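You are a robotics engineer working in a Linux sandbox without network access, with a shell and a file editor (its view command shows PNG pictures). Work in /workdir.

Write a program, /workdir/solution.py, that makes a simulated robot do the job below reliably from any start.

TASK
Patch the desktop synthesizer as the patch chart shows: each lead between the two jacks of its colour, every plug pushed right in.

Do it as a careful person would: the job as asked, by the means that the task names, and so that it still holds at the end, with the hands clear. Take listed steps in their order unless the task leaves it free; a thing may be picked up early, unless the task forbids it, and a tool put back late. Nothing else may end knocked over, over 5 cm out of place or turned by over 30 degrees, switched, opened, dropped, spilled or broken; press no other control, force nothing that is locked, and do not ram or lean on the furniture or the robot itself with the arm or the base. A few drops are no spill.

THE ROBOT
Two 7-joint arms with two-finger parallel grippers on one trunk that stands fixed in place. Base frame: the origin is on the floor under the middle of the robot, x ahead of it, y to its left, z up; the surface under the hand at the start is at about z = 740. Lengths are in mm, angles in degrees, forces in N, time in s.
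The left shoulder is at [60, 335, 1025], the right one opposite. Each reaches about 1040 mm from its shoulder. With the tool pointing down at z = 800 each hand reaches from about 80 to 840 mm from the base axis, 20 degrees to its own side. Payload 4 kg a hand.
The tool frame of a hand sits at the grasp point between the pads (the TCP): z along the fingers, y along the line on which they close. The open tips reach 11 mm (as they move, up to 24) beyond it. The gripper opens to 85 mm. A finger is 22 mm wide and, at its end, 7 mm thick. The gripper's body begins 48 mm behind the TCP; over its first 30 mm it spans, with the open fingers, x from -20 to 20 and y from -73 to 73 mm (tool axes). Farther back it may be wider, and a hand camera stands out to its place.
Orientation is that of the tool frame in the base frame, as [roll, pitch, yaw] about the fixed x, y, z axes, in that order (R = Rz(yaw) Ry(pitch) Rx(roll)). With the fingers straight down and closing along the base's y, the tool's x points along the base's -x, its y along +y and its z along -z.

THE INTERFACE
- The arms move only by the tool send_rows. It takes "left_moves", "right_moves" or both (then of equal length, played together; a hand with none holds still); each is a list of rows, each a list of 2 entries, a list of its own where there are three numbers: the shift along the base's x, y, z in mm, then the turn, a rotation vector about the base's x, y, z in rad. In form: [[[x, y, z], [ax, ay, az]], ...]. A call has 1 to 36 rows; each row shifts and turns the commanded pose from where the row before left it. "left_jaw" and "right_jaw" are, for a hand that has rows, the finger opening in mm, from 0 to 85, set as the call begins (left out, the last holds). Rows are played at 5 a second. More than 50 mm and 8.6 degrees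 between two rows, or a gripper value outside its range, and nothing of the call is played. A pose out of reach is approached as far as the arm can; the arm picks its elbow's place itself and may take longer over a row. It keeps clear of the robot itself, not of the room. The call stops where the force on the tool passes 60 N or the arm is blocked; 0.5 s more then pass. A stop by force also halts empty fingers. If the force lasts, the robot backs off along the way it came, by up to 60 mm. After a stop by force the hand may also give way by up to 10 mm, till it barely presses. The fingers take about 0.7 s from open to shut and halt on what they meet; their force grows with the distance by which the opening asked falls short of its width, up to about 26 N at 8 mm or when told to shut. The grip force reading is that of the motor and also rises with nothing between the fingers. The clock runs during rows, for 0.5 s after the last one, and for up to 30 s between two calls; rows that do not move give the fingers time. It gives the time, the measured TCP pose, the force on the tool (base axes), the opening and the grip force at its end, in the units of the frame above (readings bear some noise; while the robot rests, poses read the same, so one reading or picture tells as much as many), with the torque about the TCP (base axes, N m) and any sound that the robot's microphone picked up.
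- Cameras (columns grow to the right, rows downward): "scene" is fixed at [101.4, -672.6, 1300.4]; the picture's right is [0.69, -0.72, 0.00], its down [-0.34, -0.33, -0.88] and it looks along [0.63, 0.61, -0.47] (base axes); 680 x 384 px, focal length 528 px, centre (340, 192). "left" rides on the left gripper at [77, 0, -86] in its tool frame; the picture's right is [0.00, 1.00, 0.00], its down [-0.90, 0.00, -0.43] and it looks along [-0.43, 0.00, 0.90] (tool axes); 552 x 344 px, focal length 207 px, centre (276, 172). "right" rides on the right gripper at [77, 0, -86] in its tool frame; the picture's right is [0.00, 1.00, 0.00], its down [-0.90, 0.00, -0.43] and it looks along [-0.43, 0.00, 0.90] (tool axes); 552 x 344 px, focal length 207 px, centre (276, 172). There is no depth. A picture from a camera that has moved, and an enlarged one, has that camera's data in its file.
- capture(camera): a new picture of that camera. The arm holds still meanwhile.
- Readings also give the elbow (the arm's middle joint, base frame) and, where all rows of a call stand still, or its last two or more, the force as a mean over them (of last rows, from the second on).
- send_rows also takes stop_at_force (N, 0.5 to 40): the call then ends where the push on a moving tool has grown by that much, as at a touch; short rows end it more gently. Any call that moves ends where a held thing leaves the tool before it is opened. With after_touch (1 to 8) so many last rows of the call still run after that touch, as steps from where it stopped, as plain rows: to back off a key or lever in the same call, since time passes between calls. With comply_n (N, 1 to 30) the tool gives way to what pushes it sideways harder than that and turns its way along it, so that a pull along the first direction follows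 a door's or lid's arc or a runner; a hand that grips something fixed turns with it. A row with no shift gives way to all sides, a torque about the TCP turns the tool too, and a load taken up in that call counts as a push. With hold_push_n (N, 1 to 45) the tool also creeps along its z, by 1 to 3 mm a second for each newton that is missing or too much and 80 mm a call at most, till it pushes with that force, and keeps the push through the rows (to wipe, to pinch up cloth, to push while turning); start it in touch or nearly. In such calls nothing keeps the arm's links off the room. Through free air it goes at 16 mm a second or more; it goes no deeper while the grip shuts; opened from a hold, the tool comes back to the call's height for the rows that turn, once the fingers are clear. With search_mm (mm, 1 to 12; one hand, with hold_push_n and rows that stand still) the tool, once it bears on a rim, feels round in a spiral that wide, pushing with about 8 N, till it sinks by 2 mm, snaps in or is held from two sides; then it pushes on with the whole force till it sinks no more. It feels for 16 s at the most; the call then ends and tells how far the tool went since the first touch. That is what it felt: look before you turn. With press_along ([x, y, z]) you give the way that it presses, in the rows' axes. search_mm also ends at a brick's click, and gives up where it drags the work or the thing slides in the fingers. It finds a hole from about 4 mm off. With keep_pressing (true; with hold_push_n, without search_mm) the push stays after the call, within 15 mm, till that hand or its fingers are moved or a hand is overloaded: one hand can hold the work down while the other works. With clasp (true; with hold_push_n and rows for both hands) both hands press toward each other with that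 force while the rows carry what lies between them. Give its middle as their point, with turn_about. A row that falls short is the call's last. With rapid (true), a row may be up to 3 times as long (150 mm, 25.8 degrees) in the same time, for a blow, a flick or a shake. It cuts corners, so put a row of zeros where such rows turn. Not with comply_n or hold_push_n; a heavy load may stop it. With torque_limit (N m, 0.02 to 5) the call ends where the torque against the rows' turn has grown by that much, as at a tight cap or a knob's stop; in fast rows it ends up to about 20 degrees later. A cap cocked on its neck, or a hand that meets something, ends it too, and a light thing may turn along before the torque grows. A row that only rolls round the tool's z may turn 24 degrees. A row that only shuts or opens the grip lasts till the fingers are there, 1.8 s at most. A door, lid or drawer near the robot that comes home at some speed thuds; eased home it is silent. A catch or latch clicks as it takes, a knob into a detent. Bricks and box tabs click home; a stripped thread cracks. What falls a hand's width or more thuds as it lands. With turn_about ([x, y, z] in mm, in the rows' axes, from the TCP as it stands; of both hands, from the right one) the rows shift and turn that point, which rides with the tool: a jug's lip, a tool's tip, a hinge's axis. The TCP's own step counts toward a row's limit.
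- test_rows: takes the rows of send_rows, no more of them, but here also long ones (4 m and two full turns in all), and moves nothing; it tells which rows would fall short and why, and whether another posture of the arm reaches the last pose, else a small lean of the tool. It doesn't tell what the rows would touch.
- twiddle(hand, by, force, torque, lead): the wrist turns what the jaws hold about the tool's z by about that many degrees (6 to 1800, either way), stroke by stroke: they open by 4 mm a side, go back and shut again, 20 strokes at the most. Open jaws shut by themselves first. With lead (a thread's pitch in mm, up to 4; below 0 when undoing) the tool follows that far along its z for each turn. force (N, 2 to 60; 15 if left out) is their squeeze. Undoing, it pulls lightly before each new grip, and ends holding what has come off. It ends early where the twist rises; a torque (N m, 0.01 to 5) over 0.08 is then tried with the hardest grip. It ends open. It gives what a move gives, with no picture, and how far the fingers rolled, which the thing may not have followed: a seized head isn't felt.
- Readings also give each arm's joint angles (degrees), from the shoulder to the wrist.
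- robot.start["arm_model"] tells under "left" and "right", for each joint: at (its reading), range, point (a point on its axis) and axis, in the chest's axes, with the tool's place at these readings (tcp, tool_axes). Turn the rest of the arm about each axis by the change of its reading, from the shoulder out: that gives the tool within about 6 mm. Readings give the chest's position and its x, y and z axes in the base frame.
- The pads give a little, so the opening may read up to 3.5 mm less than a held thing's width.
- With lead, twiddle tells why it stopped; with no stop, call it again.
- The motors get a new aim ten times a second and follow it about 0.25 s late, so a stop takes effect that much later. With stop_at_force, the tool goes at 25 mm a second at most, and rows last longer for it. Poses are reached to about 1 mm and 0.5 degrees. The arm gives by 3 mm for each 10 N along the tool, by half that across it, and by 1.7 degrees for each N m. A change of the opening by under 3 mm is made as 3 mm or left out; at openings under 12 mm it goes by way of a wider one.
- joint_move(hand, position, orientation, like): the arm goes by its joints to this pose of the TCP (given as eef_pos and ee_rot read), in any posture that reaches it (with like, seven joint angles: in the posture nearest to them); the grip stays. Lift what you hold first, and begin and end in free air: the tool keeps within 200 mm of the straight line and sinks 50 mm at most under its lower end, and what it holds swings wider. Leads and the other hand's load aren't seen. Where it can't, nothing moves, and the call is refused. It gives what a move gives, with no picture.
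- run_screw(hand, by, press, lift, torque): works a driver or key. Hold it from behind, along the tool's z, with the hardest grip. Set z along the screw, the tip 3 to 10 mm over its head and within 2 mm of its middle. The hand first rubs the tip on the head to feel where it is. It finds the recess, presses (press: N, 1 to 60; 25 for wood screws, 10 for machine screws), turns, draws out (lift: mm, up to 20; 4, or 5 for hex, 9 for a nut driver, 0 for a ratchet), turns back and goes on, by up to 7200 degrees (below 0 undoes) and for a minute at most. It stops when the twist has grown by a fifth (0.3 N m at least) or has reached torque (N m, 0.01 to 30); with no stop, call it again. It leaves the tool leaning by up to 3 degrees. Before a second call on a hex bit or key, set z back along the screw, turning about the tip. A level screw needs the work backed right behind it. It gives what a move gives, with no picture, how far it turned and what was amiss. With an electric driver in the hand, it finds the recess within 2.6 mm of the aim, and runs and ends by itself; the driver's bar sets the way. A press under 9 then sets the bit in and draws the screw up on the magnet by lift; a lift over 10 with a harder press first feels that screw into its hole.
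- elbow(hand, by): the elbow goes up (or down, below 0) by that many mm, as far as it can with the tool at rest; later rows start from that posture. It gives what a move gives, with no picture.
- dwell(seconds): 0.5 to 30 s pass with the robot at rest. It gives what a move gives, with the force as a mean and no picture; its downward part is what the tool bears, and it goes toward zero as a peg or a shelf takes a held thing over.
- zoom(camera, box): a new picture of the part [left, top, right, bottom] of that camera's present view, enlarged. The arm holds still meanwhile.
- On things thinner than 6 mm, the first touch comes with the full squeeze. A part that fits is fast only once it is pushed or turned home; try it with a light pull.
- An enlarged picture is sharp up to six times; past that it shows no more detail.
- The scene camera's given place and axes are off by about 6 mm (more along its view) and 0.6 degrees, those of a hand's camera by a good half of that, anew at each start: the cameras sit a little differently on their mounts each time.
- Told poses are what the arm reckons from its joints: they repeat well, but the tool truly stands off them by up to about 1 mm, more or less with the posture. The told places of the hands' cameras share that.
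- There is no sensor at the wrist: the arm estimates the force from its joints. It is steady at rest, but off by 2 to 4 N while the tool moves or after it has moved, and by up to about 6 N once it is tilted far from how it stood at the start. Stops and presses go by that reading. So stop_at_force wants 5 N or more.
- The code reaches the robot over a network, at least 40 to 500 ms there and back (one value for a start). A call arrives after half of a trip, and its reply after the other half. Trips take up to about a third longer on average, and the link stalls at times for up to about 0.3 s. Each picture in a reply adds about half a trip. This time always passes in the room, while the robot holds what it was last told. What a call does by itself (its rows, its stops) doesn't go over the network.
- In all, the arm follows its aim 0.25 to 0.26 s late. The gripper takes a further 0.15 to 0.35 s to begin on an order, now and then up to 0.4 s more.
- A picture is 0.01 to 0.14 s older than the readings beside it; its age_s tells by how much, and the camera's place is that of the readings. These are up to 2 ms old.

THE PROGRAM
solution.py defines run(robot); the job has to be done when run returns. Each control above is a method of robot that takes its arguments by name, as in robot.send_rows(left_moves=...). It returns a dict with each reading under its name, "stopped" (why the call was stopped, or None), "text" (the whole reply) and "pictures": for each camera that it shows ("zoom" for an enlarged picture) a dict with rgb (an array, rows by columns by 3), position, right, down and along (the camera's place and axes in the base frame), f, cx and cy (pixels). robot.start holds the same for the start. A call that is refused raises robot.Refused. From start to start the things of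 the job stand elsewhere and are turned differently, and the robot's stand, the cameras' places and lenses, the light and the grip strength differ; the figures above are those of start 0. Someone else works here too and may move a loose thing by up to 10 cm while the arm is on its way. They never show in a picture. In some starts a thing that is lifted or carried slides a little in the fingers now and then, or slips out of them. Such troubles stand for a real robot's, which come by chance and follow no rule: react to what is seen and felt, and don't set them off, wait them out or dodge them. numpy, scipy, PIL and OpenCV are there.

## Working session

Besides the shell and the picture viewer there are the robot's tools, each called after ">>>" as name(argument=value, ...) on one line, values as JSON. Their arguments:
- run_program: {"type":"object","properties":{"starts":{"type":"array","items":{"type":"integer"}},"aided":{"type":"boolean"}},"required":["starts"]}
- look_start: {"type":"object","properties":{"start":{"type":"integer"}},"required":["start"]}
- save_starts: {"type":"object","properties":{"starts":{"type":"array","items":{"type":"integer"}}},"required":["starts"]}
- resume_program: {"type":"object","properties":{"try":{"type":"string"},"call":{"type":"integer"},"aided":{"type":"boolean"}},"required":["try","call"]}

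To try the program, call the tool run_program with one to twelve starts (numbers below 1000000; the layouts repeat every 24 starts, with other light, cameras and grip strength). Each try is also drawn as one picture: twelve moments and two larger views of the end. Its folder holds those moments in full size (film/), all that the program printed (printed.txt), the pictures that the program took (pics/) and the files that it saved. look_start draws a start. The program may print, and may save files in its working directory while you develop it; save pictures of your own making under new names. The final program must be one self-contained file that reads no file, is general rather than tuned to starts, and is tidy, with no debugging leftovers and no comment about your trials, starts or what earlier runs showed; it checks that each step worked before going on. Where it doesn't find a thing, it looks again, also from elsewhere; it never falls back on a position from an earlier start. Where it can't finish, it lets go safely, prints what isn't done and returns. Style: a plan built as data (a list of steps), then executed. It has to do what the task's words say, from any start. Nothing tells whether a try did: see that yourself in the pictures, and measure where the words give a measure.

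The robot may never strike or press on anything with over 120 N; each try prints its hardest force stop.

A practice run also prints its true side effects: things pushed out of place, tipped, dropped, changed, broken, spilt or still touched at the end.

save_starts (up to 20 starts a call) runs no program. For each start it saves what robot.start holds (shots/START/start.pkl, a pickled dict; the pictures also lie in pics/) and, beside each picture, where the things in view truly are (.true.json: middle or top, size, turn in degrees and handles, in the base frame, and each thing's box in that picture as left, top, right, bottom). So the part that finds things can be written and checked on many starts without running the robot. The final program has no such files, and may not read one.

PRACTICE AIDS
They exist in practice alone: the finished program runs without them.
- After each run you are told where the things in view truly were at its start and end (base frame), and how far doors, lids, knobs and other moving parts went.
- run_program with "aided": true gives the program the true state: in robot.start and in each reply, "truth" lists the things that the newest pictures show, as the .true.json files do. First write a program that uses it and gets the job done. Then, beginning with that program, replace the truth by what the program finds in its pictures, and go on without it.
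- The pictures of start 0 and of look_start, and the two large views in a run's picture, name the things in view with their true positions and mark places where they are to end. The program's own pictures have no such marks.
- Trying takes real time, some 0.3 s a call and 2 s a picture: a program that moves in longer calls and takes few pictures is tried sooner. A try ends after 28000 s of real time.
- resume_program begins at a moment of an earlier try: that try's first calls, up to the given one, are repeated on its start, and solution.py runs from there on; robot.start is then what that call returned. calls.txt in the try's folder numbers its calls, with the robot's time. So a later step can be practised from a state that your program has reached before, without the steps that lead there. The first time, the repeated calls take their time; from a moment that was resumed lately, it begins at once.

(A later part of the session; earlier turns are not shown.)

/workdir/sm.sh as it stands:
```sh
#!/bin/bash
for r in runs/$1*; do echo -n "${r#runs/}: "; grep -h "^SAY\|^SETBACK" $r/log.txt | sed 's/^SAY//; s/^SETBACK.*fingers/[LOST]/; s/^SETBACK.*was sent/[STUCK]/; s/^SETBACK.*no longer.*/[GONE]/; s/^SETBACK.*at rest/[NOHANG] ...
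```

>>> run_program(starts=[288,289,291,293,296,297,299,300,290,298,295,301])

```text
start 288: the program ran to its end; ended at 639 s after 349 calls; force stops 0; side effects: none; picture: runs/053_start288/film.png
truly, at the start (base frame, mm): red synth lead middle [660.0, -328.0, 756.0]; red patch plug middle [640.0, -220.0, 760.0], turned -178.0 degrees; red patch plug middle [678.0, -220.0, 760.0], turned 0.0 degrees; blue synth lead middle [730.0, 365.0, 756.0]; blue patch plug middle [712.0, 256.0, 760.0], turned 178.0 degrees; blue patch plug middle [750.0, 257.0, 760.0], turned 2.0 degrees; yellow synth lead middle [812.0, -327.0, 756.0]; yellow patch plug middle [792.0, -219.0, 760.0], turned -178.0 degrees; yellow patch plug middle [830.0, -219.0, 760.0], turned 0.0 degrees; green synth lead middle [578.0, 363.0, 756.0]; green patch plug middle [560.0, 255.0, 760.0], turned 178.0 degrees; green patch plug middle [598.0, 255.0, 760.0], turned 3.0 degrees; orange synth lead middle [806.0, 365.0, 756.0]; orange patch plug middle [788.0, 257.0, 760.0], turned 179.0 degrees; orange patch plug middle [826.0, 257.0, 760.0], turned 3.0 degrees; purple synth lead middle [736.0, -328.0, 756.0]
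truly, at the end (base frame, mm): red synth lead middle [687.0, 32.0, 834.0]; red patch plug middle [683.0, -35.0, 809.0], turned 16.0 degrees; red patch plug middle [634.0, 105.0, 809.0], turned -176.0 degrees; blue synth lead middle [696.0, -38.0, 840.0]; blue patch plug middle [684.0, -105.0, 809.0], turned -149.0 degrees; blue patch plug middle [635.0, -35.0, 809.0], turned -25.0 degrees; yellow synth lead middle [699.0, 94.0, 828.0]; yellow patch plug middle [682.0, 106.0, 809.0], turned 41.0 degrees; yellow patch plug middle [634.0, 140.0, 809.0], turned -180.0 degrees; green synth lead middle [710.0, 122.0, 854.0]; green patch plug middle [683.0, 36.0, 809.0], turned 180.0 degrees; green patch plug middle [634.0, 175.0, 809.0], turned -15.0 degrees; orange synth lead middle [704.0, 10.0, 856.0]; orange patch plug middle [635.0, 35.0, 809.0], turned -23.0 degrees; orange patch plug middle [684.0, -69.0, 809.0], turned -158.0 degrees; purple synth lead middle [692.0, -74.0, 830.0]
All leads are patched.

start 289: the program ran to its end; ended at 618 s after 337 calls; force stops 0; side effects: none; picture: runs/053_start289/film.png
truly, at the start (base frame, mm): red synth lead middle [657.0, -328.0, 756.0]; red patch plug middle [638.0, -220.0, 760.0], turned -179.0 degrees; red patch plug middle [676.0, -220.0, 760.0], turned -1.0 degrees; blue synth lead middle [733.0, 365.0, 756.0]; blue patch plug middle [714.0, 257.0, 760.0], turned 178.0 degrees; blue patch plug middle [752.0, 257.0, 760.0], turned 1.0 degrees; yellow synth lead middle [809.0, -328.0, 756.0]; yellow patch plug middle [790.0, -220.0, 760.0], turned -179.0 degrees; yellow patch plug middle [828.0, -220.0, 760.0], turned -1.0 degrees; green synth lead middle [581.0, 365.0, 756.0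]; green patch plug middle [562.0, 257.0, 760.0], turned 177.0 degrees; green patch plug middle [600.0, 257.0, 760.0], turned 2.0 degrees; orange synth lead middle [809.0, 365.0, 756.0]; orange patch plug middle [790.0, 257.0, 760.0], turned 178.0 degrees; orange patch plug middle [828.0, 257.0, 760.0], turned 2.0 degrees; purple synth lead middle [733.0, -328.0, 756.0]
truly, at the end (base frame, mm): red synth lead middle [687.0, 31.0, 830.0]; red patch plug middle [683.0, -34.0, 809.0], turned 17.0 degrees; red patch plug middle [635.0, 106.0, 809.0], turned 165.0 degrees; blue synth lead middle [699.0, -39.0, 836.0]; blue patch plug middle [683.0, -104.0, 809.0], turned -134.0 degrees; blue patch plug middle [635.0, -34.0, 809.0], turned -20.0 degrees; yellow synth lead middle [699.0, 97.0, 833.0]; yellow patch plug middle [683.0, 106.0, 809.0], turned 16.0 degrees; yellow patch plug middle [635.0, 141.0, 809.0], turned 168.0 degrees; green synth lead middle [710.0, 120.0, 866.0]; green patch plug middle [683.0, 36.0, 809.0], turned -163.0 degrees; green patch plug middle [635.0, 176.0, 809.0], turned -22.0 degrees; orange synth lead middle [705.0, 4.0, 857.0]; orange patch plug middle [635.0, 36.0, 809.0], turned -22.0 degrees; orange patch plug middle [684.0, -69.0, 809.0], turned -165.0 degrees; purple synth lead middle [695.0, -78.0, 829.0]
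All leads are patched.

start 291: the program ran to its end; ended at 816 s after 335 calls; force stops 0; side effects: none; picture: runs/053_start291/film.png
truly, at the start (base frame, mm): red synth lead middle [644.0, -259.0, 756.0]; red patch plug middle [626.0, -150.0, 760.0], turned -179.0 degrees; red patch plug middle [664.0, -150.0, 760.0], turned -1.0 degrees; blue synth lead middle [724.0, 434.0, 756.0]; blue patch plug middle [705.0, 325.0, 760.0], turned 177.0 degrees; blue patch plug middle [742.0, 325.0, 760.0], turned 1.0 degrees; yellow synth lead middle [796.0, -259.0, 756.0]; yellow patch plug middle [778.0, -151.0, 760.0], turned -179.0 degrees; yellow patch plug middle [816.0, -151.0, 760.0], turned -1.0 degrees; green synth lead middle [572.0, 434.0, 756.0]; green patch plug middle [553.0, 326.0, 760.0], turned 177.0 degrees; green patch plug middle [590.0, 326.0, 760.0], turned 2.0 degrees; orange synth lead middle [800.0, 433.0, 756.0]; orange patch plug middle [781.0, 325.0, 760.0], turned 178.0 degrees; orange patch plug middle [818.0, 325.0, 760.0], turned 2.0 degrees; purple synth lead middle [720.0, -259.0, 756.0]
truly, at the end (base frame, mm): red synth lead middle [680.0, 98.0, 836.0]; red patch plug middle [672.0, 35.0, 809.0], turned 21.0 degrees; red patch plug middle [624.0, 175.0, 809.0], turned -178.0 degrees; blue synth lead middle [759.0, 528.0, 755.0]; blue patch plug middle [580.0, 558.0, 748.0], turned 20.0 degrees; blue patch plug middle [917.0, 438.0, 748.0], turned -146.0 degrees; yellow synth lead middle [687.0, 164.0, 825.0]; yellow patch plug middle [672.0, 175.0, 809.0], turned -4.0 degrees; yellow patch plug middle [625.0, 210.0, 809.0], turned 177.0 degrees; green synth lead middle [700.0, 187.0, 870.0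]; green patch plug middle [672.0, 105.0, 809.0], turned 179.0 degrees; green patch plug middle [625.0, 245.0, 809.0], turned -26.0 degrees; orange synth lead middle [856.0, 521.0, 750.0]; orange patch plug middle [876.0, 625.0, 747.0], turned -19.0 degrees; orange patch plug middle [862.0, 629.0, 746.0], turned -5.0 degrees; purple synth lead middle [678.0, -12.0, 829.0]
Setback: the blue plug is no longer where it was seen
Setback: the orange plug is no longer where it was seen
Setback: the orange plug is no longer where it was seen
Setback: the orange plug is no longer where it was seen
Setback: the orange plug is no longer where it was seen
CRASH RuntimeError('dev time limit')

start 293: the program ran to its end; ended at 1043 s after 553 calls; force stops 0; side effects: patch pink b is still touched; picture: runs/053_start293/film.png
truly, at the start (base frame, mm): red synth lead middle [648.0, -310.0, 756.0]; red patch plug middle [629.0, -202.0, 760.0], turned -179.0 degrees; red patch plug middle [667.0, -202.0, 760.0], turned -1.0 degrees; blue synth lead middle [724.0, 382.0, 756.0]; blue patch plug middle [705.0, 274.0, 760.0], turned 178.0 degrees; blue patch plug middle [743.0, 274.0, 760.0], turned 1.0 degrees; yellow synth lead middle [800.0, -310.0, 756.0]; yellow patch plug middle [781.0, -202.0, 760.0], turned -179.0 degrees; yellow patch plug middle [819.0, -202.0, 760.0], turned -1.0 degrees; green synth lead middle [572.0, 382.0, 756.0]; green patch plug middle [553.0, 274.0, 760.0], turned 177.0 degrees; green patch plug middle [591.0, 274.0, 760.0], turned 2.0 degrees; orange synth lead middle [800.0, 382.0, 756.0]; orange patch plug middle [781.0, 274.0, 760.0], turned 178.0 degrees; orange patch plug middle [819.0, 274.0, 760.0], turned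 2.0 degrees; purple synth lead middle [724.0, -310.0, 756.0]
truly, at the end (base frame, mm): red synth lead middle [688.0, 54.0, 833.0]; red patch plug middle [674.0, -20.0, 809.0], turned 20.0 degrees; red patch plug middle [626.0, 120.0, 809.0], turned -180.0 degrees; blue synth lead middle [682.0, -11.0, 849.0]; blue patch plug middle [674.0, -90.0, 809.0], turned 171.0 degrees; blue patch plug middle [626.0, -20.0, 809.0], turned -19.0 degrees; yellow synth lead middle [688.0, 108.0, 826.0]; yellow patch plug middle [674.0, 120.0, 809.0], turned -4.0 degrees; yellow patch plug middle [626.0, 155.0, 809.0], turned -178.0 degrees; green synth lead middle [701.0, 129.0, 866.0]; green patch plug middle [674.0, 50.0, 809.0], turned -179.0 degrees; green patch plug middle [626.0, 190.0, 809.0], turned -22.0 degrees; orange synth lead middle [697.0, 21.0, 857.0]; orange patch plug middle [626.0, 50.0, 809.0], turned -24.0 degrees; orange patch plug middle [674.0, -55.0, 809.0], turned 179.0 degrees; purple synth lead middle [686.0, -63.0, 829.0]
Setback: the orange plug did not go into its jack
Setback: a hand did not get where it was sent
Setback: the orange plug did not go into its jack
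Setback: a plug of the orange lead is not in the fingers
Setback: a plug of the pink lead is not in the fingers
Setback: the hanging pink plug was not seen at rest
CRASH RuntimeError('dev time limit')

start 296: the program ran to its end; ended at 211 s after 104 calls; force stops 0; side effects: patch red a on the floor; patch red b on the floor; patch white a on the floor; patch white b on the floor; patch green a is still touched; picture: runs/053_start296/film.png
truly, at the start (base frame, mm): red synth lead middle [648.0, -126.0, 756.0]; red patch plug middle [634.0, -17.0, 760.0], turned 179.0 degrees; red patch plug middle [672.0, -18.0, 760.0], turned -3.0 degrees; blue synth lead middle [755.0, 563.0, 756.0]; blue patch plug middle [731.0, 455.0, 760.0], turned 175.0 degrees; blue patch plug middle [769.0, 454.0, 760.0], turned -1.0 degrees; yellow synth lead middle [800.0, -132.0, 756.0]; yellow patch plug middle [786.0, -24.0, 760.0], turned 179.0 degrees; yellow patch plug middle [824.0, -25.0, 760.0], turned -3.0 degrees; green synth lead middle [603.0, 569.0, 756.0]; green patch plug middle [579.0, 462.0, 760.0], turned 175.0 degrees; green patch plug middle [617.0, 460.0, 760.0], turned 0.0 degrees; orange synth lead middle [831.0, 559.0, 756.0]; orange patch plug middle [807.0, 452.0, 760.0], turned 176.0 degrees; orange patch plug middle [845.0, 450.0, 760.0], turned -1.0 degrees; purple synth lead middle [724.0, -129.0, 756.0]
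truly, at the end (base frame, mm): red synth lead middle [134.0, -89.0, 5.0]; red patch plug middle [108.0, -213.0, 6.0], turned -10.0 degrees; red patch plug middle [63.0, 16.0, 7.0], turned 20.0 degrees; blue synth lead middle [755.0, 563.0, 756.0]; blue patch plug middle [731.0, 455.0, 760.0], turned 175.0 degrees; blue patch plug middle [769.0, 454.0, 760.0], turned -1.0 degrees; yellow synth lead middle [707.0, 308.0, 836.0]; yellow patch plug middle [693.0, 307.0, 809.0], turned 53.0 degrees; yellow patch plug middle [647.0, 344.0, 809.0], turned 146.0 degrees; green synth lead middle [666.0, 307.0, 953.0]; green patch plug middle [691.0, 208.0, 949.0], turned 179.0 degrees; green patch plug middle [648.0, 379.0, 810.0], turned -17.0 degrees; orange synth lead middle [831.0, 559.0, 756.0]; orange patch plug middle [807.0, 452.0, 760.0], turned 177.0 degrees; orange patch plug middle [845.0, 450.0, 760.0], turned -2.0 degrees; purple synth lead middle [834.0, -359.0, 748.0]
Setback: the purple plug is no longer where it was seen
Setback: the red plug is no longer where it was seen
Setback: the white plug is no longer where it was seen
CRASH RuntimeError('dev time limit')

start 297: the program ran to its end; ended at 732 s after 395 calls; force stops 0; side effects: none; picture: runs/053_start297/film.png
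truly, at the start (base frame, mm): red synth lead middle [662.0, -301.0, 756.0]; red patch plug middle [643.0, -193.0, 760.0], turned -179.0 degrees; red patch plug middle [681.0, -193.0, 760.0], turned -1.0 degrees; blue synth lead middle [738.0, 391.0, 756.0]; blue patch plug middle [719.0, 283.0, 760.0], turned 179.0 degrees; blue patch plug middle [757.0, 283.0, 760.0], turned 1.0 degrees; yellow synth lead middle [815.0, -301.0, 756.0]; yellow patch plug middle [795.0, -193.0, 760.0], turned -179.0 degrees; yellow patch plug middle [833.0, -193.0, 760.0], turned -1.0 degrees; green synth lead middle [586.0, 391.0, 756.0]; green patch plug middle [567.0, 283.0, 760.0], turned 179.0 degrees; green patch plug middle [605.0, 283.0, 760.0], turned 1.0 degrees; orange synth lead middle [814.0, 391.0, 756.0]; orange patch plug middle [795.0, 283.0, 760.0], turned 179.0 degrees; orange patch plug middle [833.0, 283.0, 760.0], turned 1.0 degrees; purple synth lead middle [739.0, -301.0, 756.0]
truly, at the end (base frame, mm): red synth lead middle [695.0, 59.0, 835.0]; red patch plug middle [688.0, -7.0, 809.0], turned 18.0 degrees; red patch plug middle [640.0, 133.0, 809.0], turned 168.0 degrees; blue synth lead middle [700.0, -14.0, 839.0]; blue patch plug middle [688.0, -78.0, 809.0], turned -149.0 degrees; blue patch plug middle [640.0, -7.0, 809.0], turned -23.0 degrees; yellow synth lead middle [710.0, 122.0, 829.0]; yellow patch plug middle [688.0, 133.0, 809.0], turned 15.0 degrees; yellow patch plug middle [640.0, 168.0, 809.0], turned -174.0 degrees; green synth lead middle [715.0, 148.0, 853.0]; green patch plug middle [688.0, 63.0, 809.0], turned -176.0 degrees; green patch plug middle [640.0, 203.0, 809.0], turned -20.0 degrees; orange synth lead middle [711.0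, 35.0, 857.0]; orange patch plug middle [640.0, 63.0, 809.0], turned -21.0 degrees; orange patch plug middle [689.0, -42.0, 809.0], turned -165.0 degrees; purple synth lead middle [697.0, -47.0, 830.0]
All leads are patched.

start 299: the program ran to its end; ended at 792 s after 404 calls; force stops 0; side effects: none; picture: runs/053_start299/film.png
truly, at the start (base frame, mm): red synth lead middle [661.0, -314.0, 756.0]; red patch plug middle [638.0, -206.0, 760.0], turned -176.0 degrees; red patch plug middle [675.0, -205.0, 760.0], turned 1.0 degrees; blue synth lead middle [711.0, 381.0, 756.0]; blue patch plug middle [696.0, 273.0, 760.0], turned 180.0 degrees; blue patch plug middle [734.0, 274.0, 760.0], turned 4.0 degrees; yellow synth lead middle [812.0, -308.0, 756.0]; yellow patch plug middle [789.0, -200.0, 760.0], turned -177.0 degrees; yellow patch plug middle [827.0, -199.0, 760.0], turned 1.0 degrees; green synth lead middle [559.0, 376.0, 756.0]; green patch plug middle [544.0, 267.0, 760.0], turned 180.0 degrees; green patch plug middle [582.0, 268.0, 760.0], turned 5.0 degrees; orange synth lead middle [787.0, 384.0, 756.0]; orange patch plug middle [772.0, 275.0, 760.0], turned -179.0 degrees; orange patch plug middle [810.0, 277.0, 760.0], turned 4.0 degrees; purple synth lead middle [737.0, -311.0, 756.0]
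truly, at the end (base frame, mm): red synth lead middle [682.0, 44.0, 833.0]; red patch plug middle [675.0, -19.0, 809.0], turned 21.0 degrees; red patch plug middle [622.0, 119.0, 809.0], turned -176.0 degrees; blue synth lead middle [691.0, -26.0, 841.0]; blue patch plug middle [678.0, -89.0, 809.0], turned -176.0 degrees; blue patch plug middle [627.0, -21.0, 809.0], turned -18.0 degrees; yellow synth lead middle [682.0, 104.0, 833.0]; yellow patch plug middle [670.0, 121.0, 809.0], turned 20.0 degrees; yellow patch plug middle [621.0, 154.0, 809.0], turned 170.0 degrees; green synth lead middle [696.0, 137.0, 855.0]; green patch plug middle [673.0, 51.0, 809.0], turned -169.0 degrees; green patch plug middle [620.0, 189.0, 809.0], turned -22.0 degrees; orange synth lead middle [693.0, 24.0, 858.0]; orange patch plug middle [625.0, 49.0, 809.0], turned -26.0 degrees; orange patch plug middle [677.0, -54.0, 809.0], turned -138.0 degrees; purple synth lead middle [688.0, -60.0, 829.0]
Setback: the yellow plug did not go into its jack
All leads are patched.

start 300: the program ran to its end; ended at 841 s after 388 calls; force stops 0; side effects: none; picture: runs/053_start300/film.png
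truly, at the start (base frame, mm): red synth lead middle [649.0, -312.0, 756.0]; red patch plug middle [629.0, -204.0, 760.0], turned -178.0 degrees; red patch plug middle [667.0, -204.0, 760.0], turned 0.0 degrees; blue synth lead middle [721.0, 381.0, 756.0]; blue patch plug middle [703.0, 272.0, 760.0], turned 178.0 degrees; blue patch plug middle [741.0, 272.0, 760.0], turned 2.0 degrees; yellow synth lead middle [801.0, -312.0, 756.0]; yellow patch plug middle [781.0, -204.0, 760.0], turned -178.0 degrees; yellow patch plug middle [819.0, -203.0, 760.0], turned -1.0 degrees; green synth lead middle [569.0, 380.0, 756.0]; green patch plug middle [551.0, 271.0, 760.0], turned 178.0 degrees; green patch plug middle [589.0, 272.0, 760.0], turned 3.0 degrees; orange synth lead middle [797.0, 381.0, 756.0]; orange patch plug middle [779.0, 273.0, 760.0], turned 179.0 degrees; purple synth lead middle [725.0, -312.0, 756.0]; purple patch plug middle [705.0, -204.0, 760.0], turned -178.0 degrees
truly, at the end (base frame, mm): red synth lead middle [672.0, 49.0, 832.0]; red patch plug middle [673.0, -19.0, 809.0], turned -2.0 degrees; red patch plug middle [624.0, 121.0, 809.0], turned -177.0 degrees; blue synth lead middle [686.0, -20.0, 835.0]; blue patch plug middle [673.0, -89.0, 809.0], turned 180.0 degrees; blue patch plug middle [625.0, -19.0, 809.0], turned -19.0 degrees; yellow synth lead middle [696.0, 128.0, 830.0]; yellow patch plug middle [672.0, 122.0, 809.0], turned 4.0 degrees; yellow patch plug middle [624.0, 156.0, 809.0], turned -166.0 degrees; green synth lead middle [701.0, 135.0, 857.0]; green patch plug middle [673.0, 52.0, 809.0], turned 177.0 degrees; green patch plug middle [624.0, 191.0, 810.0], turned -25.0 degrees; orange synth lead middle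 [692.0, 24.0, 855.0]; orange patch plug middle [625.0, 51.0, 809.0], turned -29.0 degrees; orange patch plug middle [673.0, -53.0, 809.0], turned -157.0 degrees; purple synth lead middle [680.0, -65.0, 827.0]
Setback: the red plug did not go into its jack
All leads are patched.

start 290: the program ran to its end; ended at 804 s after 343 calls; force stops 0; side effects: none; picture: runs/053_start290/film.png
truly, at the start (base frame, mm): red synth lead middle [651.0, -215.0, 756.0]; red patch plug middle [635.0, -106.0, 760.0], turned 180.0 degrees; red patch plug middle [673.0, -107.0, 760.0], turned -2.0 degrees; blue synth lead middle [748.0, 475.0, 756.0]; blue patch plug middle [726.0, 368.0, 760.0], turned 176.0 degrees; blue patch plug middle [764.0, 367.0, 760.0], turned 0.0 degrees; yellow synth lead middle [803.0, -219.0, 756.0]; yellow patch plug middle [787.0, -110.0, 760.0], turned 180.0 degrees; yellow patch plug middle [825.0, -112.0, 760.0], turned -3.0 degrees; green synth lead middle [596.0, 480.0, 756.0]; green patch plug middle [574.0, 372.0, 760.0], turned 176.0 degrees; green patch plug middle [612.0, 371.0, 760.0], turned 1.0 degrees; orange synth lead middle [824.0, 473.0, 756.0]; orange patch plug middle [802.0, 365.0, 760.0], turned 177.0 degrees; orange patch plug middle [840.0, 364.0, 760.0], turned 0.0 degrees; purple synth lead middle [727.0, -217.0, 756.0]
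truly, at the end (base frame, mm): red synth lead middle [692.0, 144.0, 832.0]; red patch plug middle [686.0, 78.0, 809.0], turned 21.0 degrees; red patch plug middle [642.0, 220.0, 809.0], turned -174.0 degrees; blue synth lead middle [696.0, 76.0, 839.0]; blue patch plug middle [684.0, 8.0, 809.0], turned -140.0 degrees; blue patch plug middle [638.0, 80.0, 809.0], turned -29.0 degrees; yellow synth lead middle [704.0, 209.0, 835.0]; yellow patch plug middle [690.0, 218.0, 809.0], turned 17.0 degrees; yellow patch plug middle [643.0, 255.0, 809.0], turned 163.0 degrees; green synth lead middle [719.0, 231.0, 863.0]; green patch plug middle [688.0, 148.0, 809.0], turned -178.0 degrees; green patch plug middle [644.0, 290.0, 809.0], turned -24.0 degrees; orange synth lead middle [708.0, 117.0, 856.0]; orange patch plug middle [640.0, 150.0, 809.0], turned -39.0 degrees; orange patch plug middle [685.0, 43.0, 809.0], turned -177.0 degrees; purple synth lead middle [697.0, 35.0, 830.0]
All leads are patched.

start 298: the program ran to its end; ended at 615 s after 333 calls; force stops 0; side effects: none; picture: runs/053_start298/film.png
truly, at the start (base frame, mm): red synth lead middle [658.0, -226.0, 756.0]; red patch plug middle [638.0, -118.0, 760.0], turned -178.0 degrees; red patch plug middle [676.0, -118.0, 760.0], turned 0.0 degrees; blue synth lead middle [727.0, 467.0, 756.0]; blue patch plug middle [709.0, 358.0, 760.0], turned 178.0 degrees; blue patch plug middle [747.0, 359.0, 760.0], turned 2.0 degrees; yellow synth lead middle [810.0, -225.0, 756.0]; yellow patch plug middle [790.0, -117.0, 760.0], turned -178.0 degrees; yellow patch plug middle [828.0, -116.0, 760.0], turned 0.0 degrees; green synth lead middle [575.0, 465.0, 756.0];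 green patch plug middle [557.0, 357.0, 760.0], turned 178.0 degrees; green patch plug middle [595.0, 357.0, 760.0], turned 3.0 degrees; orange synth lead middle [803.0, 468.0, 756.0]; orange patch plug middle [785.0, 359.0, 760.0], turned 179.0 degrees; orange patch plug middle [823.0, 360.0, 760.0], turned 3.0 degrees; purple synth lead middle [734.0, -226.0, 756.0]
truly, at the end (base frame, mm): red synth lead middle [684.0, 134.0, 832.0]; red patch plug middle [681.0, 68.0, 809.0], turned 16.0 degrees; red patch plug middle [631.0, 207.0, 809.0], turned 163.0 degrees; blue synth lead middle [690.0, 74.0, 843.0]; blue patch plug middle [682.0, -3.0, 809.0], turned -148.0 degrees; blue patch plug middle [633.0, 67.0, 809.0], turned 2.0 degrees; yellow synth lead middle [704.0, 218.0, 831.0]; yellow patch plug middle [679.0, 208.0, 809.0], turned 40.0 degrees; yellow patch plug middle [631.0, 242.0, 809.0], turned -176.0 degrees; green synth lead middle [707.0, 221.0, 860.0]; green patch plug middle [680.0, 138.0, 809.0], turned -179.0 degrees; green patch plug middle [631.0, 277.0, 809.0], turned -23.0 degrees; orange synth lead middle [698.0, 108.0, 856.0]; orange patch plug middle [632.0, 137.0, 809.0], turned -42.0 degrees; orange patch plug middle [681.0, 33.0, 809.0], turned -141.0 degrees; purple synth lead middle [690.0, 28.0, 830.0]
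All leads are patched.

start 295: the program ran to its end; ended at 742 s after 407 calls; force stops 0; side effects: none; picture: runs/053_start295/film.png
truly, at the start (base frame, mm): red synth lead middle [667.0, -307.0, 756.0]; red patch plug middle [647.0, -199.0, 760.0], turned -178.0 degrees; red patch plug middle [685.0, -199.0, 760.0], turned 0.0 degrees; blue synth lead middle [736.0, 386.0, 756.0]; blue patch plug middle [718.0, 278.0, 760.0], turned 178.0 degrees; blue patch plug middle [756.0, 278.0, 760.0], turned 2.0 degrees; yellow synth lead middle [819.0, -305.0, 756.0]; yellow patch plug middle [799.0, -197.0, 760.0], turned -178.0 degrees; yellow patch plug middle [837.0, -197.0, 760.0], turned 0.0 degrees; green synth lead middle [584.0, 385.0, 756.0]; green patch plug middle [566.0, 276.0, 760.0], turned 178.0 degrees; green patch plug middle [604.0, 277.0, 760.0], turned 3.0 degrees; orange synth lead middle [812.0, 387.0, 756.0]; orange patch plug middle [794.0, 279.0, 760.0], turned 179.0 degrees; orange patch plug middle [832.0, 279.0, 760.0], turned 3.0 degrees; purple synth lead middle [743.0, -306.0, 756.0]
truly, at the end (base frame, mm): red synth lead middle [695.0, 53.0, 836.0]; red patch plug middle [690.0, -13.0, 809.0], turned 18.0 degrees; red patch plug middle [640.0, 127.0, 809.0], turned -177.0 degrees; blue synth lead middle [701.0, -13.0, 833.0]; blue patch plug middle [690.0, -83.0, 809.0], turned -155.0 degrees; blue patch plug middle [642.0, -13.0, 809.0], turned -17.0 degrees; yellow synth lead middle [702.0, 110.0, 834.0]; yellow patch plug middle [688.0, 127.0, 809.0], turned 8.0 degrees; yellow patch plug middle [640.0, 162.0, 809.0], turned 157.0 degrees; green synth lead middle [704.0, 135.0, 892.0];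 green patch plug middle [689.0, 57.0, 809.0], turned 178.0 degrees; green patch plug middle [640.0, 197.0, 809.0], turned -20.0 degrees; orange synth lead middle [710.0, 19.0, 845.0]; orange patch plug middle [641.0, 57.0, 809.0], turned -42.0 degrees; orange patch plug middle [690.0, -48.0, 809.0], turned -158.0 degrees; purple synth lead middle [696.0, -62.0, 830.0]
Setback: the pink plug did not go into its jack
Setback: the pink plug did not go into its jack
All leads are patched.

start 301: the program ran to its end; ended at 855 s after 416 calls; force stops 0; side effects: patch white a on the floor; patch white b on the floor; picture: runs/053_start301/film.png
truly, at the start (base frame, mm): red synth lead middle [663.0, -334.0, 756.0]; red patch plug middle [642.0, -226.0, 760.0], turned -178.0 degrees; red patch plug middle [680.0, -226.0, 760.0], turned 0.0 degrees; blue synth lead middle [727.0, 360.0, 756.0]; blue patch plug middle [710.0, 251.0, 760.0], turned 179.0 degrees; blue patch plug middle [748.0, 252.0, 760.0], turned 2.0 degrees; yellow synth lead middle [815.0, -332.0, 756.0]; yellow patch plug middle [794.0, -224.0, 760.0], turned -178.0 degrees; yellow patch plug middle [832.0, -223.0, 760.0], turned 0.0 degrees; green synth lead middle [575.0, 357.0, 756.0]; green patch plug middle [558.0, 249.0, 760.0], turned 178.0 degrees; green patch plug middle [596.0, 249.0, 760.0], turned 3.0 degrees; orange synth lead middle [803.0, 361.0, 756.0]; orange patch plug middle [786.0, 252.0, 760.0], turned 179.0 degrees; orange patch plug middle [824.0, 253.0, 760.0], turned 3.0 degrees; purple synth lead middle [739.0, -333.0, 756.0]
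truly, at the end (base frame, mm): red synth lead middle [560.0, -395.0, 759.0]; blue synth lead middle [692.0, -47.0, 849.0]; blue patch plug middle [685.0, -110.0, 809.0], turned -180.0 degrees; blue patch plug middle [636.0, -41.0, 809.0], turned -18.0 degrees; yellow synth lead middle [696.0, 84.0, 834.0]; yellow patch plug middle [682.0, 100.0, 809.0], turned 28.0 degrees; yellow patch plug middle [633.0, 134.0, 809.0], turned 154.0 degrees; green synth lead middle [710.0, 116.0, 863.0]; green patch plug middle [683.0, 30.0, 809.0], turned 180.0 degrees; green patch plug middle [632.0, 169.0, 809.0], turned -21.0 degrees; orange synth lead middle [706.0, 4.0, 860.0]; orange patch plug middle [635.0, 29.0, 809.0], turned 1.0 degrees; orange patch plug middle [685.0, -75.0, 809.0], turned -179.0 degrees; purple synth lead middle [682.0, -71.0, 831.0]; purple patch plug middle [686.0, -145.0, 809.0], turned 135.0 degrees; purple patch plug middle [635.0, -6.0, 809.0], turned -175.0 degrees
Setback: a plug of the purple lead is not in the fingers
Setback: the red plug is no longer where it was seen
Setback: the white plug is no longer where it was seen
Setback: the red lead was not found
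Setback: the red lead was not found
Setback: the red lead was not found
Setback: the white plug is no longer where it was seen
Setback: the white plug is no longer where it was seen
Setback: the white plug is no longer where it was seen
Setback: the white plug is no longer where it was seen
Setback: the white plug is no longer where it was seen
Setback: the white plug is no longer where it was seen
Setback: the white plug is no longer where it was seen
Setback: the white plug is no longer where it was seen
Not done: red, white
```

```bash
cd /workdir && ./sm.sh 053 1300; grep -h SUMMARY runs/053*/log.txt | awk '{print $NF}' | tr '\n' ' '
```

```text
053_start288:  yel <-0 1.4> 8 pS2 h-0.2 yer <-1 -0.6> 1 1 4 9 px7 pS2 h1.2 RE px0 px1 h-0.4 pul <-1 1.4> 9 pS4 h-0.4 pur <0 -0.8> 9 pS0 h-0.9 rel <-1 1.6> 8 pS2 h-0.2 rer <-1 -0.4> 10 pS6 h-0.8 whr <-1 -0.2> 10 pS3 h-0.7 whl <-2 1.4?> 0 0 7 pS-1 h-0.7 grl <-3 1.4> 8 pS1 h-0.2 grr <-1 -0.6> 6 pS3 h-0.5 pir <-1 -0.4> 8 pS2 h-0.2 pil <-3 1.8> -1 7 pS2 h0.2 bll <-3 1.2> 7 pS0 h-0.4 blr <-0 0.0> 8 pS2 h-0.5 orl <-2 0.8> 9 pS1 h-0.3 orr <0 -0.6> 8 pS2 h-0.7 

053_start289:  yel <0 1.8> 9 pS4 h0.0 yer <-0 -0.2> 9 pS5 h-0.3 pul <-1 1.4> 1 0 4 7 pS3 h0.0 pur <-1 0.0> 10 pS3 h-0.5 rel <-1 1.0> 7 pS3 h-0.2 rer <-1 0.2> 8 pS4 h-0.6 whr <-0 -0.2?> 10 pS3 h-0.6 whl <-0 1.2> 1 8 pS4 h-0.1 grl <-1 1.4> 9 pS5 h-0.5 grr <0 -0.4> 9 pS3 h-0.5 pir <-0 -0.2> 9 pS3 h-0.5 pil <0 0.8> 8 pS4 h0.0 bll <-0 1.2> 9 pS3 h-0.1 blr <-0 -0.2> 9 pS2 h-0.3 orl <-1 1.6> 9 pS2 h-0.1 orr <-1 -0.6> 1 6 pS1 h-0.3 

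053_start290:  yel <-1 0.4> 8 pS2 h-0.1 yer <-2 0.2> 8 pS4 h-0.4 pul <-0 0.6> 9 pS4 h0.0 pur <-1 -0.4> 9 pS4 h-0.5 rel <-1 0.4> 8 pS3 h-0.2 rer <-0 0.0> 9 pS3 h-0.8 whr <-1 0.2> 9 pS4 h-0.4 whl <-1 0.6> 8 pS4 h0.3 grl <-3 1.2> 6 pS-1 h0.1 grr <-1 0.8> 8 pS4 h-0.6 pir <0 0.6> 10 pS3 h-0.3 pil <-5 0.6> -3 3 -2 1 s5 px8 pS3 h0.2 bll <-2 0.2> 0 7 pS1 h-0.3 blr <0 0.6> 9 pS4 h-0.3 orl <-2 0.8> -1 -1 4 6 pS2 h0.1 orr <-0 0.0> 9 pS3 h-0.7 

053_start291:  yel <-0 -0.4> 9 pS4 h-0.3 yer <-2 -1.2> 7 pS2 h2.5 RE px6 px3 h3.8 AGAIN -18 0 POP yer <-1 -0.8> 8 pS2 h-0.2 pul <-0 -0.6> 9 pS3 h-0.4 pur <-3 -0.4> 1 7 pS3 h-0.2 rel <-1 -0.4> 9 pS3 h-0.4 rer <-1 -0.4> 8 pS6 h-0.3 whr <-2 -0.6> 2 7 px6 pS2 h-0.3 whl <0 -0.2> 10 pS6 h-0.1 grl <-1 -0.2> 10 pS2 h-0.4 grr <-1 -0.6> 8 pS6 h-0.1 pir <-1 -0.2> 9 pS7 h0.5 pil <-0 -0.2> 4 2 3 4 sn11 pS9 h0.2 [GONE] [GONE] [GONE] [GONE] [GONE] 

053_start293:  yel <-1 1.4> 7 pS2 h0.4 yer <0 -0.4> 9 pS2 POP h1.9 RE pS0 h-0.2 pul <-0 1.6> 6 pS-3 h0.1 pur <-1 -0.4> 9 pS1 h-0.6 rel <-1 2.0> 8 pS4 h0.3 rer <-1 0.2> 9 pS4 h-0.6 whr <-2 0.0?> 8 pS4 h-0.1 whl <-1 1.6> 6 pS0 h0.3 grl <-1 1.6> 8 pS2 h-0.3 grr <0 0.4> 7 pS-1 h-0.5 pir <1 0.2> 9 pS3 h-0.2 pil <-2 1.6> 0 2 0 3 sn9 pS12 h0.2 bll <-1 1.8> 6 pS-1 h-0.4 blr <0 -0.2> 9 pS3 h-0.4 orl <-1 1.4> 8 pS3 h0.4 orr <0 -0.4> 7 pS0 h-0.3 RESEAT 17 h6.9 RE px6 px2 h7.2 AGAIN -18 0 POP orr <6 -0.4> 1 2 1 1 sn3 <6 0.8> CAUGHT 127 CAUGHT 148 CAUGHT 148 CAUGHT 136 CAUGHT 133 POP [NOHOLE] [STUCK] orr <5 1.0> [NOHOLE] UNPLUG 4 POP [LOST] SYNTH [-0. -3.] 0.1 orl <-1 0.8> -1 7 pS3 h-0.5 orr <-0 -0.2> 8 pS0 h2.1 RE px0 px-2 h7.1 AGAIN -18 0 POP orr <-1 0.2> 9 pS2 h1.9 RE px1 px0 h-0.3 RESEAT 12 h2.2 RE px3 px3 h0.0 RESEAT 9 h? RE [LOST] UNPLUG 13 POP unseen unseen unseen unseen [NOHANG] 

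053_start295:  yel <-1 -1.8> 8 pS4 h0.0 yer <-2 1.0> 2 9 pS0 h-0.8 pul <1 -2.0> 9 pS4 h0.0 pur <-2 0.6> 9 pS2 h-0.6 rel <2 -1.8> 0 8 pS5 h0.2 rer <-3 1.0> 9 pS2 h-0.6 whr <-2 1.4?> 9 pS0 h-0.8 whl <1 -2.0> 8 pS2 h0.6 grl <-2 -1.8> 8 pS2 h0.1 grr <-0 0.4> 8 pS-1 h-0.9 pir <-1 0.6> 9 pS1 h-0.8 pil <-3 -1.6> FORCED 13 [NOHOLE] pil <1 -0.8> FORCED 13 [NOHOLE] UNPLUG 9 POP pir <-0 0.6> 9 pS4 h-0.6 pil <-0 -1.8> 6 pS0 h2.2 RE px3 px1 h0.2 bll <-1 -2.2> 9 pS2 h-0.2 blr <-0 1.2> 8 pS2 h-0.5 orl <-2 -2.0> 8 pS6 h2.2 RE px4 px2 h2.3 AGAIN -18 0 POP orl <2 -2.2> 7 pS0 h0.1 orr <-0 0.6> 8 pS4 h-0.7 

053_start296:  yel <1 0.6> 9 pS4 h-0.7 THUD yer <-1 -1.0> 9 pS9 h0.2 [GONE] THUD [GONE] [GONE] grl <-2 0.4> 10 px8 pS0 h0.1 

053_start297:  yel <-1 0.8> 8 pS2 h0.5 yer <-1 0.4> 8 px3 px3 h6.0 h5.6 RE px5 pS0 h-0.8 pul <-1 0.6> 8 pS3 h0.2 pur <-1 0.2> 10 pS2 h-0.9 rel <-1 1.0> 8 pS7 h0.4 rer <0 0.0> 10 pS3 h-0.6 whr <0 0.0?> 10 pS2 h-0.3 whl <-1 1.0> 8 pS5 h0.1 grl <-3 0.8> -1 7 pS2 h0.2 grr <1 -0.2> 10 pS1 h-0.4 pir <-1 0.6> 9 pS0 h-0.6 pil <-3 0.8> -1 -1 0 0 s7 px12 px9 h7.0 h7.9 RE pS3 h0.3 bll <-3 0.8> -1 7 pS3 h-0.1 blr <-0 0.4> 9 pS0 h-0.4 orl <-1 0.6> 8 pS5 h0.1 orr <-1 0.8> 8 pS2 h1.9 RE px2 px0 h0.9 RESEAT 17 h2.3 RE px-1 px-2 h1.2 AGAIN -18 0 POP orr <-2 0.2> 8 px5 pS-1 h-0.1 

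053_start298:  yel <-1 2.2> 8 pS5 h-0.1 yer <-0 -0.2> 10 px7 pS3 h-0.7 pul <-1 1.6> 8 pS4 h-0.4 pur <-1 -0.6> 10 pS3 h-0.9 rel <-1 1.8> 8 pS5 h-0.2 rer <-0 -0.2> 9 pS3 h-1.0 whr <-1 -0.4> 11 pS2 h-0.7 whl <-1 2.4> 7 pS2 h0.0 grl <0 1.6> 9 pS4 h-0.4 grr <1 -0.2> 10 pS9 h-0.8 pir <0 -0.8> 1 1 9 pS-1 h-0.2 pil <-0 1.6> 9 pS6 h0.0 bll <1 1.4> 8 px6 pS0 h-0.6 blr <0 -0.6> 9 pS3 h-0.7 orl <2 1.6> 9 pS2 h-0.4 orr <-0 -0.8> 9 pS2 h-0.6 

053_start299:  yel <2 -1.6> 1 1 1 2 sn12 px1 px1 h? AGAIN -18 0 yel <-7 -0.2> [NOHOLE] yel <-0 -2.2> 9 pS3 h0.0 yer <-3 -0.4> 8 pS4 h-0.1 pul <-1 -1.4> 9 pS3 h-0.2 pur <-4 0.0> 7 pS1 h-0.1 rel <0 -1.8> 9 pS3 h0.0 rer <-2 0.4> 8 pS4 h-0.1 whr <-2 0.4?> 9 pS3 h0.1 whl <0 -2.0> 9 pS4 h-0.2 grl <-3 -1.6> 9 pS0 h0.1 grr <-0 0.0> 8 pS2 h-0.2 pir <-0 0.6> 8 pS3 h0.0 pil <-2 -2.2> 1 7 px4 pS-1 h0.8 RE px1 px0 h1.2 AGAIN -18 0 POP pil <-0 -1.2> 8 pS3 h0.0 bll <-2 -1.2> 10 pS2 h-0.3 blr <-1 0.6> 8 pS2 h0.2 orl <-2 -1.6> 9 pS1 h-0.3 orr <-0 0.2> 8 pS6 h2.3 RE px0 px0 h2.6 AGAIN -18 0 POP orr <-1 -0.2> 8 pS1 h-0.1 

053_start300:  yel <1 -1.0> 9 pS3 h-0.1 yer <-2 0.2> 1 9 pS2 h-0.7 pul <-1 -1.2> 8 pS4 h0.0 pur <-3 -0.2> 9 pS2 h-0.4 rel <1 -1.0> 1 1 1 1 sn7 px0 px-1 h? AGAIN -18 0 rel <-8 -0.8> [NOHOLE] rel <0 -2.0> 10 pS2 h-0.3 rer <-2 0.4> 9 pS3 h-0.4 whr <-2 0.4> 9 pS3 h-0.3 whl <-0 -1.0> 9 pS3 h-0.3 grl <-1 -1.0> 6 pS-5 h0.0 grr <-0 -0.2> 0 0 9 pS2 h-0.4 pir <1 0.2> 11 pS0 h-0.2 pil <-2 -1.2> 0 0 1 3 s8 px7 pS4 h0.7 RE px2 px2 h0.8 bll <-2 -1.0> 8 pS2 h-0.3 blr <-1 -0.2> 9 pS-1 h-0.5 orl <-0 -0.8> 10 pS4 h-0.5 orr <-9 -0.2> 9 pS1 h-0.7 

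053_start301:  yel <-1 -1.0> 1 7 pS3 h0.0 yer <-1 1.4> 10 pS2 h-0.6 pul <-1 -1.0> 8 pS3 h0.1 DROPPED [LOST] THUD THUD UNPLUG 5 POP pul <-0 -0.4> 8 pS2 h0.2 pur <-1 1.8> 9 pS1 h-0.5 [GONE] [GONE] grl <-3 -0.8> 1 7 pS0 h0.3 grr <0 1.6> 10 pS3 h-0.6 pir <1 1.0> 10 pS2 h-0.6 pil <-5 -0.4> 4 11 pS2 h0.2 bll <-4 -0.6> 0 8 pS2 h0.2 blr <0 0.8> 9 pS1 h-0.6 orl <-5 -0.6> 4 10 pS-5 h0.5 orr <-1 1.4> 8 pS2 h-0.4 SETBACK the red lead was not found SETBACK the red lead was not found SETBACK the red lead was not found [GONE] [GONE] [GONE] [GONE] [GONE] [GONE] [GONE] [GONE] 

1377 1366 1698 2699 2610 1732 2733 1605 1357 1839 1812 1536 
```

```bash
cd /workdir && sed -n 275,382p s3_job.py
```

```text
            for azimuth in (52, 35, 70):
                way = [self.catch_pose(hand, plug.centre, *offset, axis, azimuth) for offset in ((45, 10), (0, 0))]
                if way[0][1][2, 2] > -0.975 and self.arms.can_reach(hand, way):
                    if (share, azimuth) != (1, 52): say('way', share, azimuth)  #dev
                    return way
        raise Trouble(f'the hanging {self.lead} plug is out of reach')

    def watch_hanging(self, hand, guess):
        """The plug that dangles near the guess, once it has stopped swinging, or None."""
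        last, misses = None, 0
        for count in range(12):
            self.arms.wait(0.5 if last else 2.5 + 2 * misses)
            self.check_grips()
            views = [self.arms.look(eye, guess, 150) for eye in (hand, OTHER[hand])]
            plug = hanging_plug(*self.maps(views, self.lead), guess)
            note('hanging', self.lead, plug, 'off', plug.centre - guess)  #dev
            clear = plug.score > 0.38
            if clear and last and np.linalg.norm(plug.centre - last.centre) < 2:
                if count > 4: say('swing', count)  #dev
                return plug
            last, misses = (plug, misses) if clear else (None, misses + 1)
            if misses > 2:
                break
        say('unseen')  #dev
        return None

    def catch(self, colour):
        arms = self.arms
        holder, = self.held
        hand = OTHER[holder]
        for aside, back, up in WATCHING:
            hanging = self.hang_pose(holder, aside)
            if not arms.is_at(holder, *hanging):
                arms.move({holder: [hanging]}, easing=5)
            guess = self.hang_point(holder, aside) + arms.pose(holder)[0] - hanging[0]
            self.go({hand: [self.catch_pose(hand, guess, back, up)]}, jaws={hand: 46})
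            if plug := self.watch_hanging(hand, guess):
                break
        else:
            self.setbacks[colour] += 2
            raise Trouble(f'the hanging {colour} plug was not seen at rest')
        self.go({hand: self.way_to_catch(hand, plug)}, 25)
        arms.grip(hand, 0)
        position, axes = arms.pose(hand)
        self.held[hand] = Grip((plug.centre - position) @ axes * [1, 0, 1], unit(plug.axis @ axes * [1, 0, 1]), True)
        self.check_grips()

    def ready_pose(self, side):
        return self.near_synth(-70, 80 * side, 225), leaning(-25 * side, 25)

    def take_anew(self, colour, hand):
        """Lets a plug that lies awkwardly in the fingers dangle from the other hand, and catches it."""
        arms, holder = self.arms, OTHER[hand]
        position, axes = self.hang_pose(holder)
        arms.move({holder: [(position - 90 * UP, axes)]}, 36)
        arms.move({hand: [self.catch_pose(hand, self.hang_point(holder), 30, 70)], holder: [(position, axes)]}, 30)
        arms.grip(hand, 46)
        del self.held[hand]
        self.catch(colour)

    def make_ready(self, colour):
        """Brings both plugs over the synthesizer, each in a grip to plug in from."""
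        self.both(self.ready_pose, easing=5)
        self.check_grips()
        for hand in [hand for hand, grip in self.held.items() if not grip.handy]:
            self.take_anew(colour, hand)
            self.both(self.ready_pose, easing=5)
        self.follow_synth()

    # ---- plugging in

    def over(self, hand, jack, offset, grip=None):
        """Pose that holds the plug upright with its tip at an offset from a jack."""
        grip = grip or self.held[hand]
        tip = grip.centre + TO_TIP * grip.axis
        for turn in range(20, 51, 5):
            axes = leaning(-turn * SIDE[hand], np.degrees(np.arctan2(grip.axis[0], grip.axis[2])))
            if stretch(hand, self.jacks[jack] - axes @ tip, axes) < 690:
                break
        return self.jacks[jack] + offset - axes @ tip, axes

    def depth(self, hand, jack):
        return (self.over(hand, jack, 0)[0] - self.arms.pose(hand)[0])[2]

    def waiting_way(self, hand, jack, busy):
        """Way to where a hand holds its plug while the other hand works at the busy jack."""
        apart = self.jacks[jack] - self.jacks[busy]
        aside = np.array([0, SIDE[hand] * max(0, 170 - abs(apart[1])), 0])
        waiting = aside + UP * np.sqrt(max(215 ** 2 - np.sum((apart + aside) ** 2), 60 ** 2))
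        return [self.over(hand, jack, offset, UPRIGHT) for offset in (aside + [-30, 0, 200], aside + 180 * UP, waiting)]

    def twin(self, jack):
        return sum(self.patch[self.lead]) - jack

    def hand_for(self, jack):
        twin = self.twin(jack)
        return 'left' if (jack % 10, jack) < (twin % 10, twin) else 'right'

    def bring(self, hand, jack):
        """Brings a plug over its jack so that the slack falls backward."""
        if len(self.held) == 2:
            self.go({hand: [self.over(hand, jack, offset) for offset in ([-20, 0, 200], 130 * UP, 10 * UP)],
                     OTHER[hand]: self.waiting_way(OTHER[hand], self.twin(jack), jack)}, 36)
            return
        behind = max(b for b in range(0, 61, 15) if not b or stretch(hand, *self.over(hand, jack, [b, 0, 70])) < LONGEST_REACH)
        offsets = [behind, 30 * SIDE[hand], 130], [behind, 0, 70], [0, 0, 50], [0, 0, 10]
        self.go({hand: [self.over(hand, jack, offset) for offset in offsets]}, 28, 2)
```

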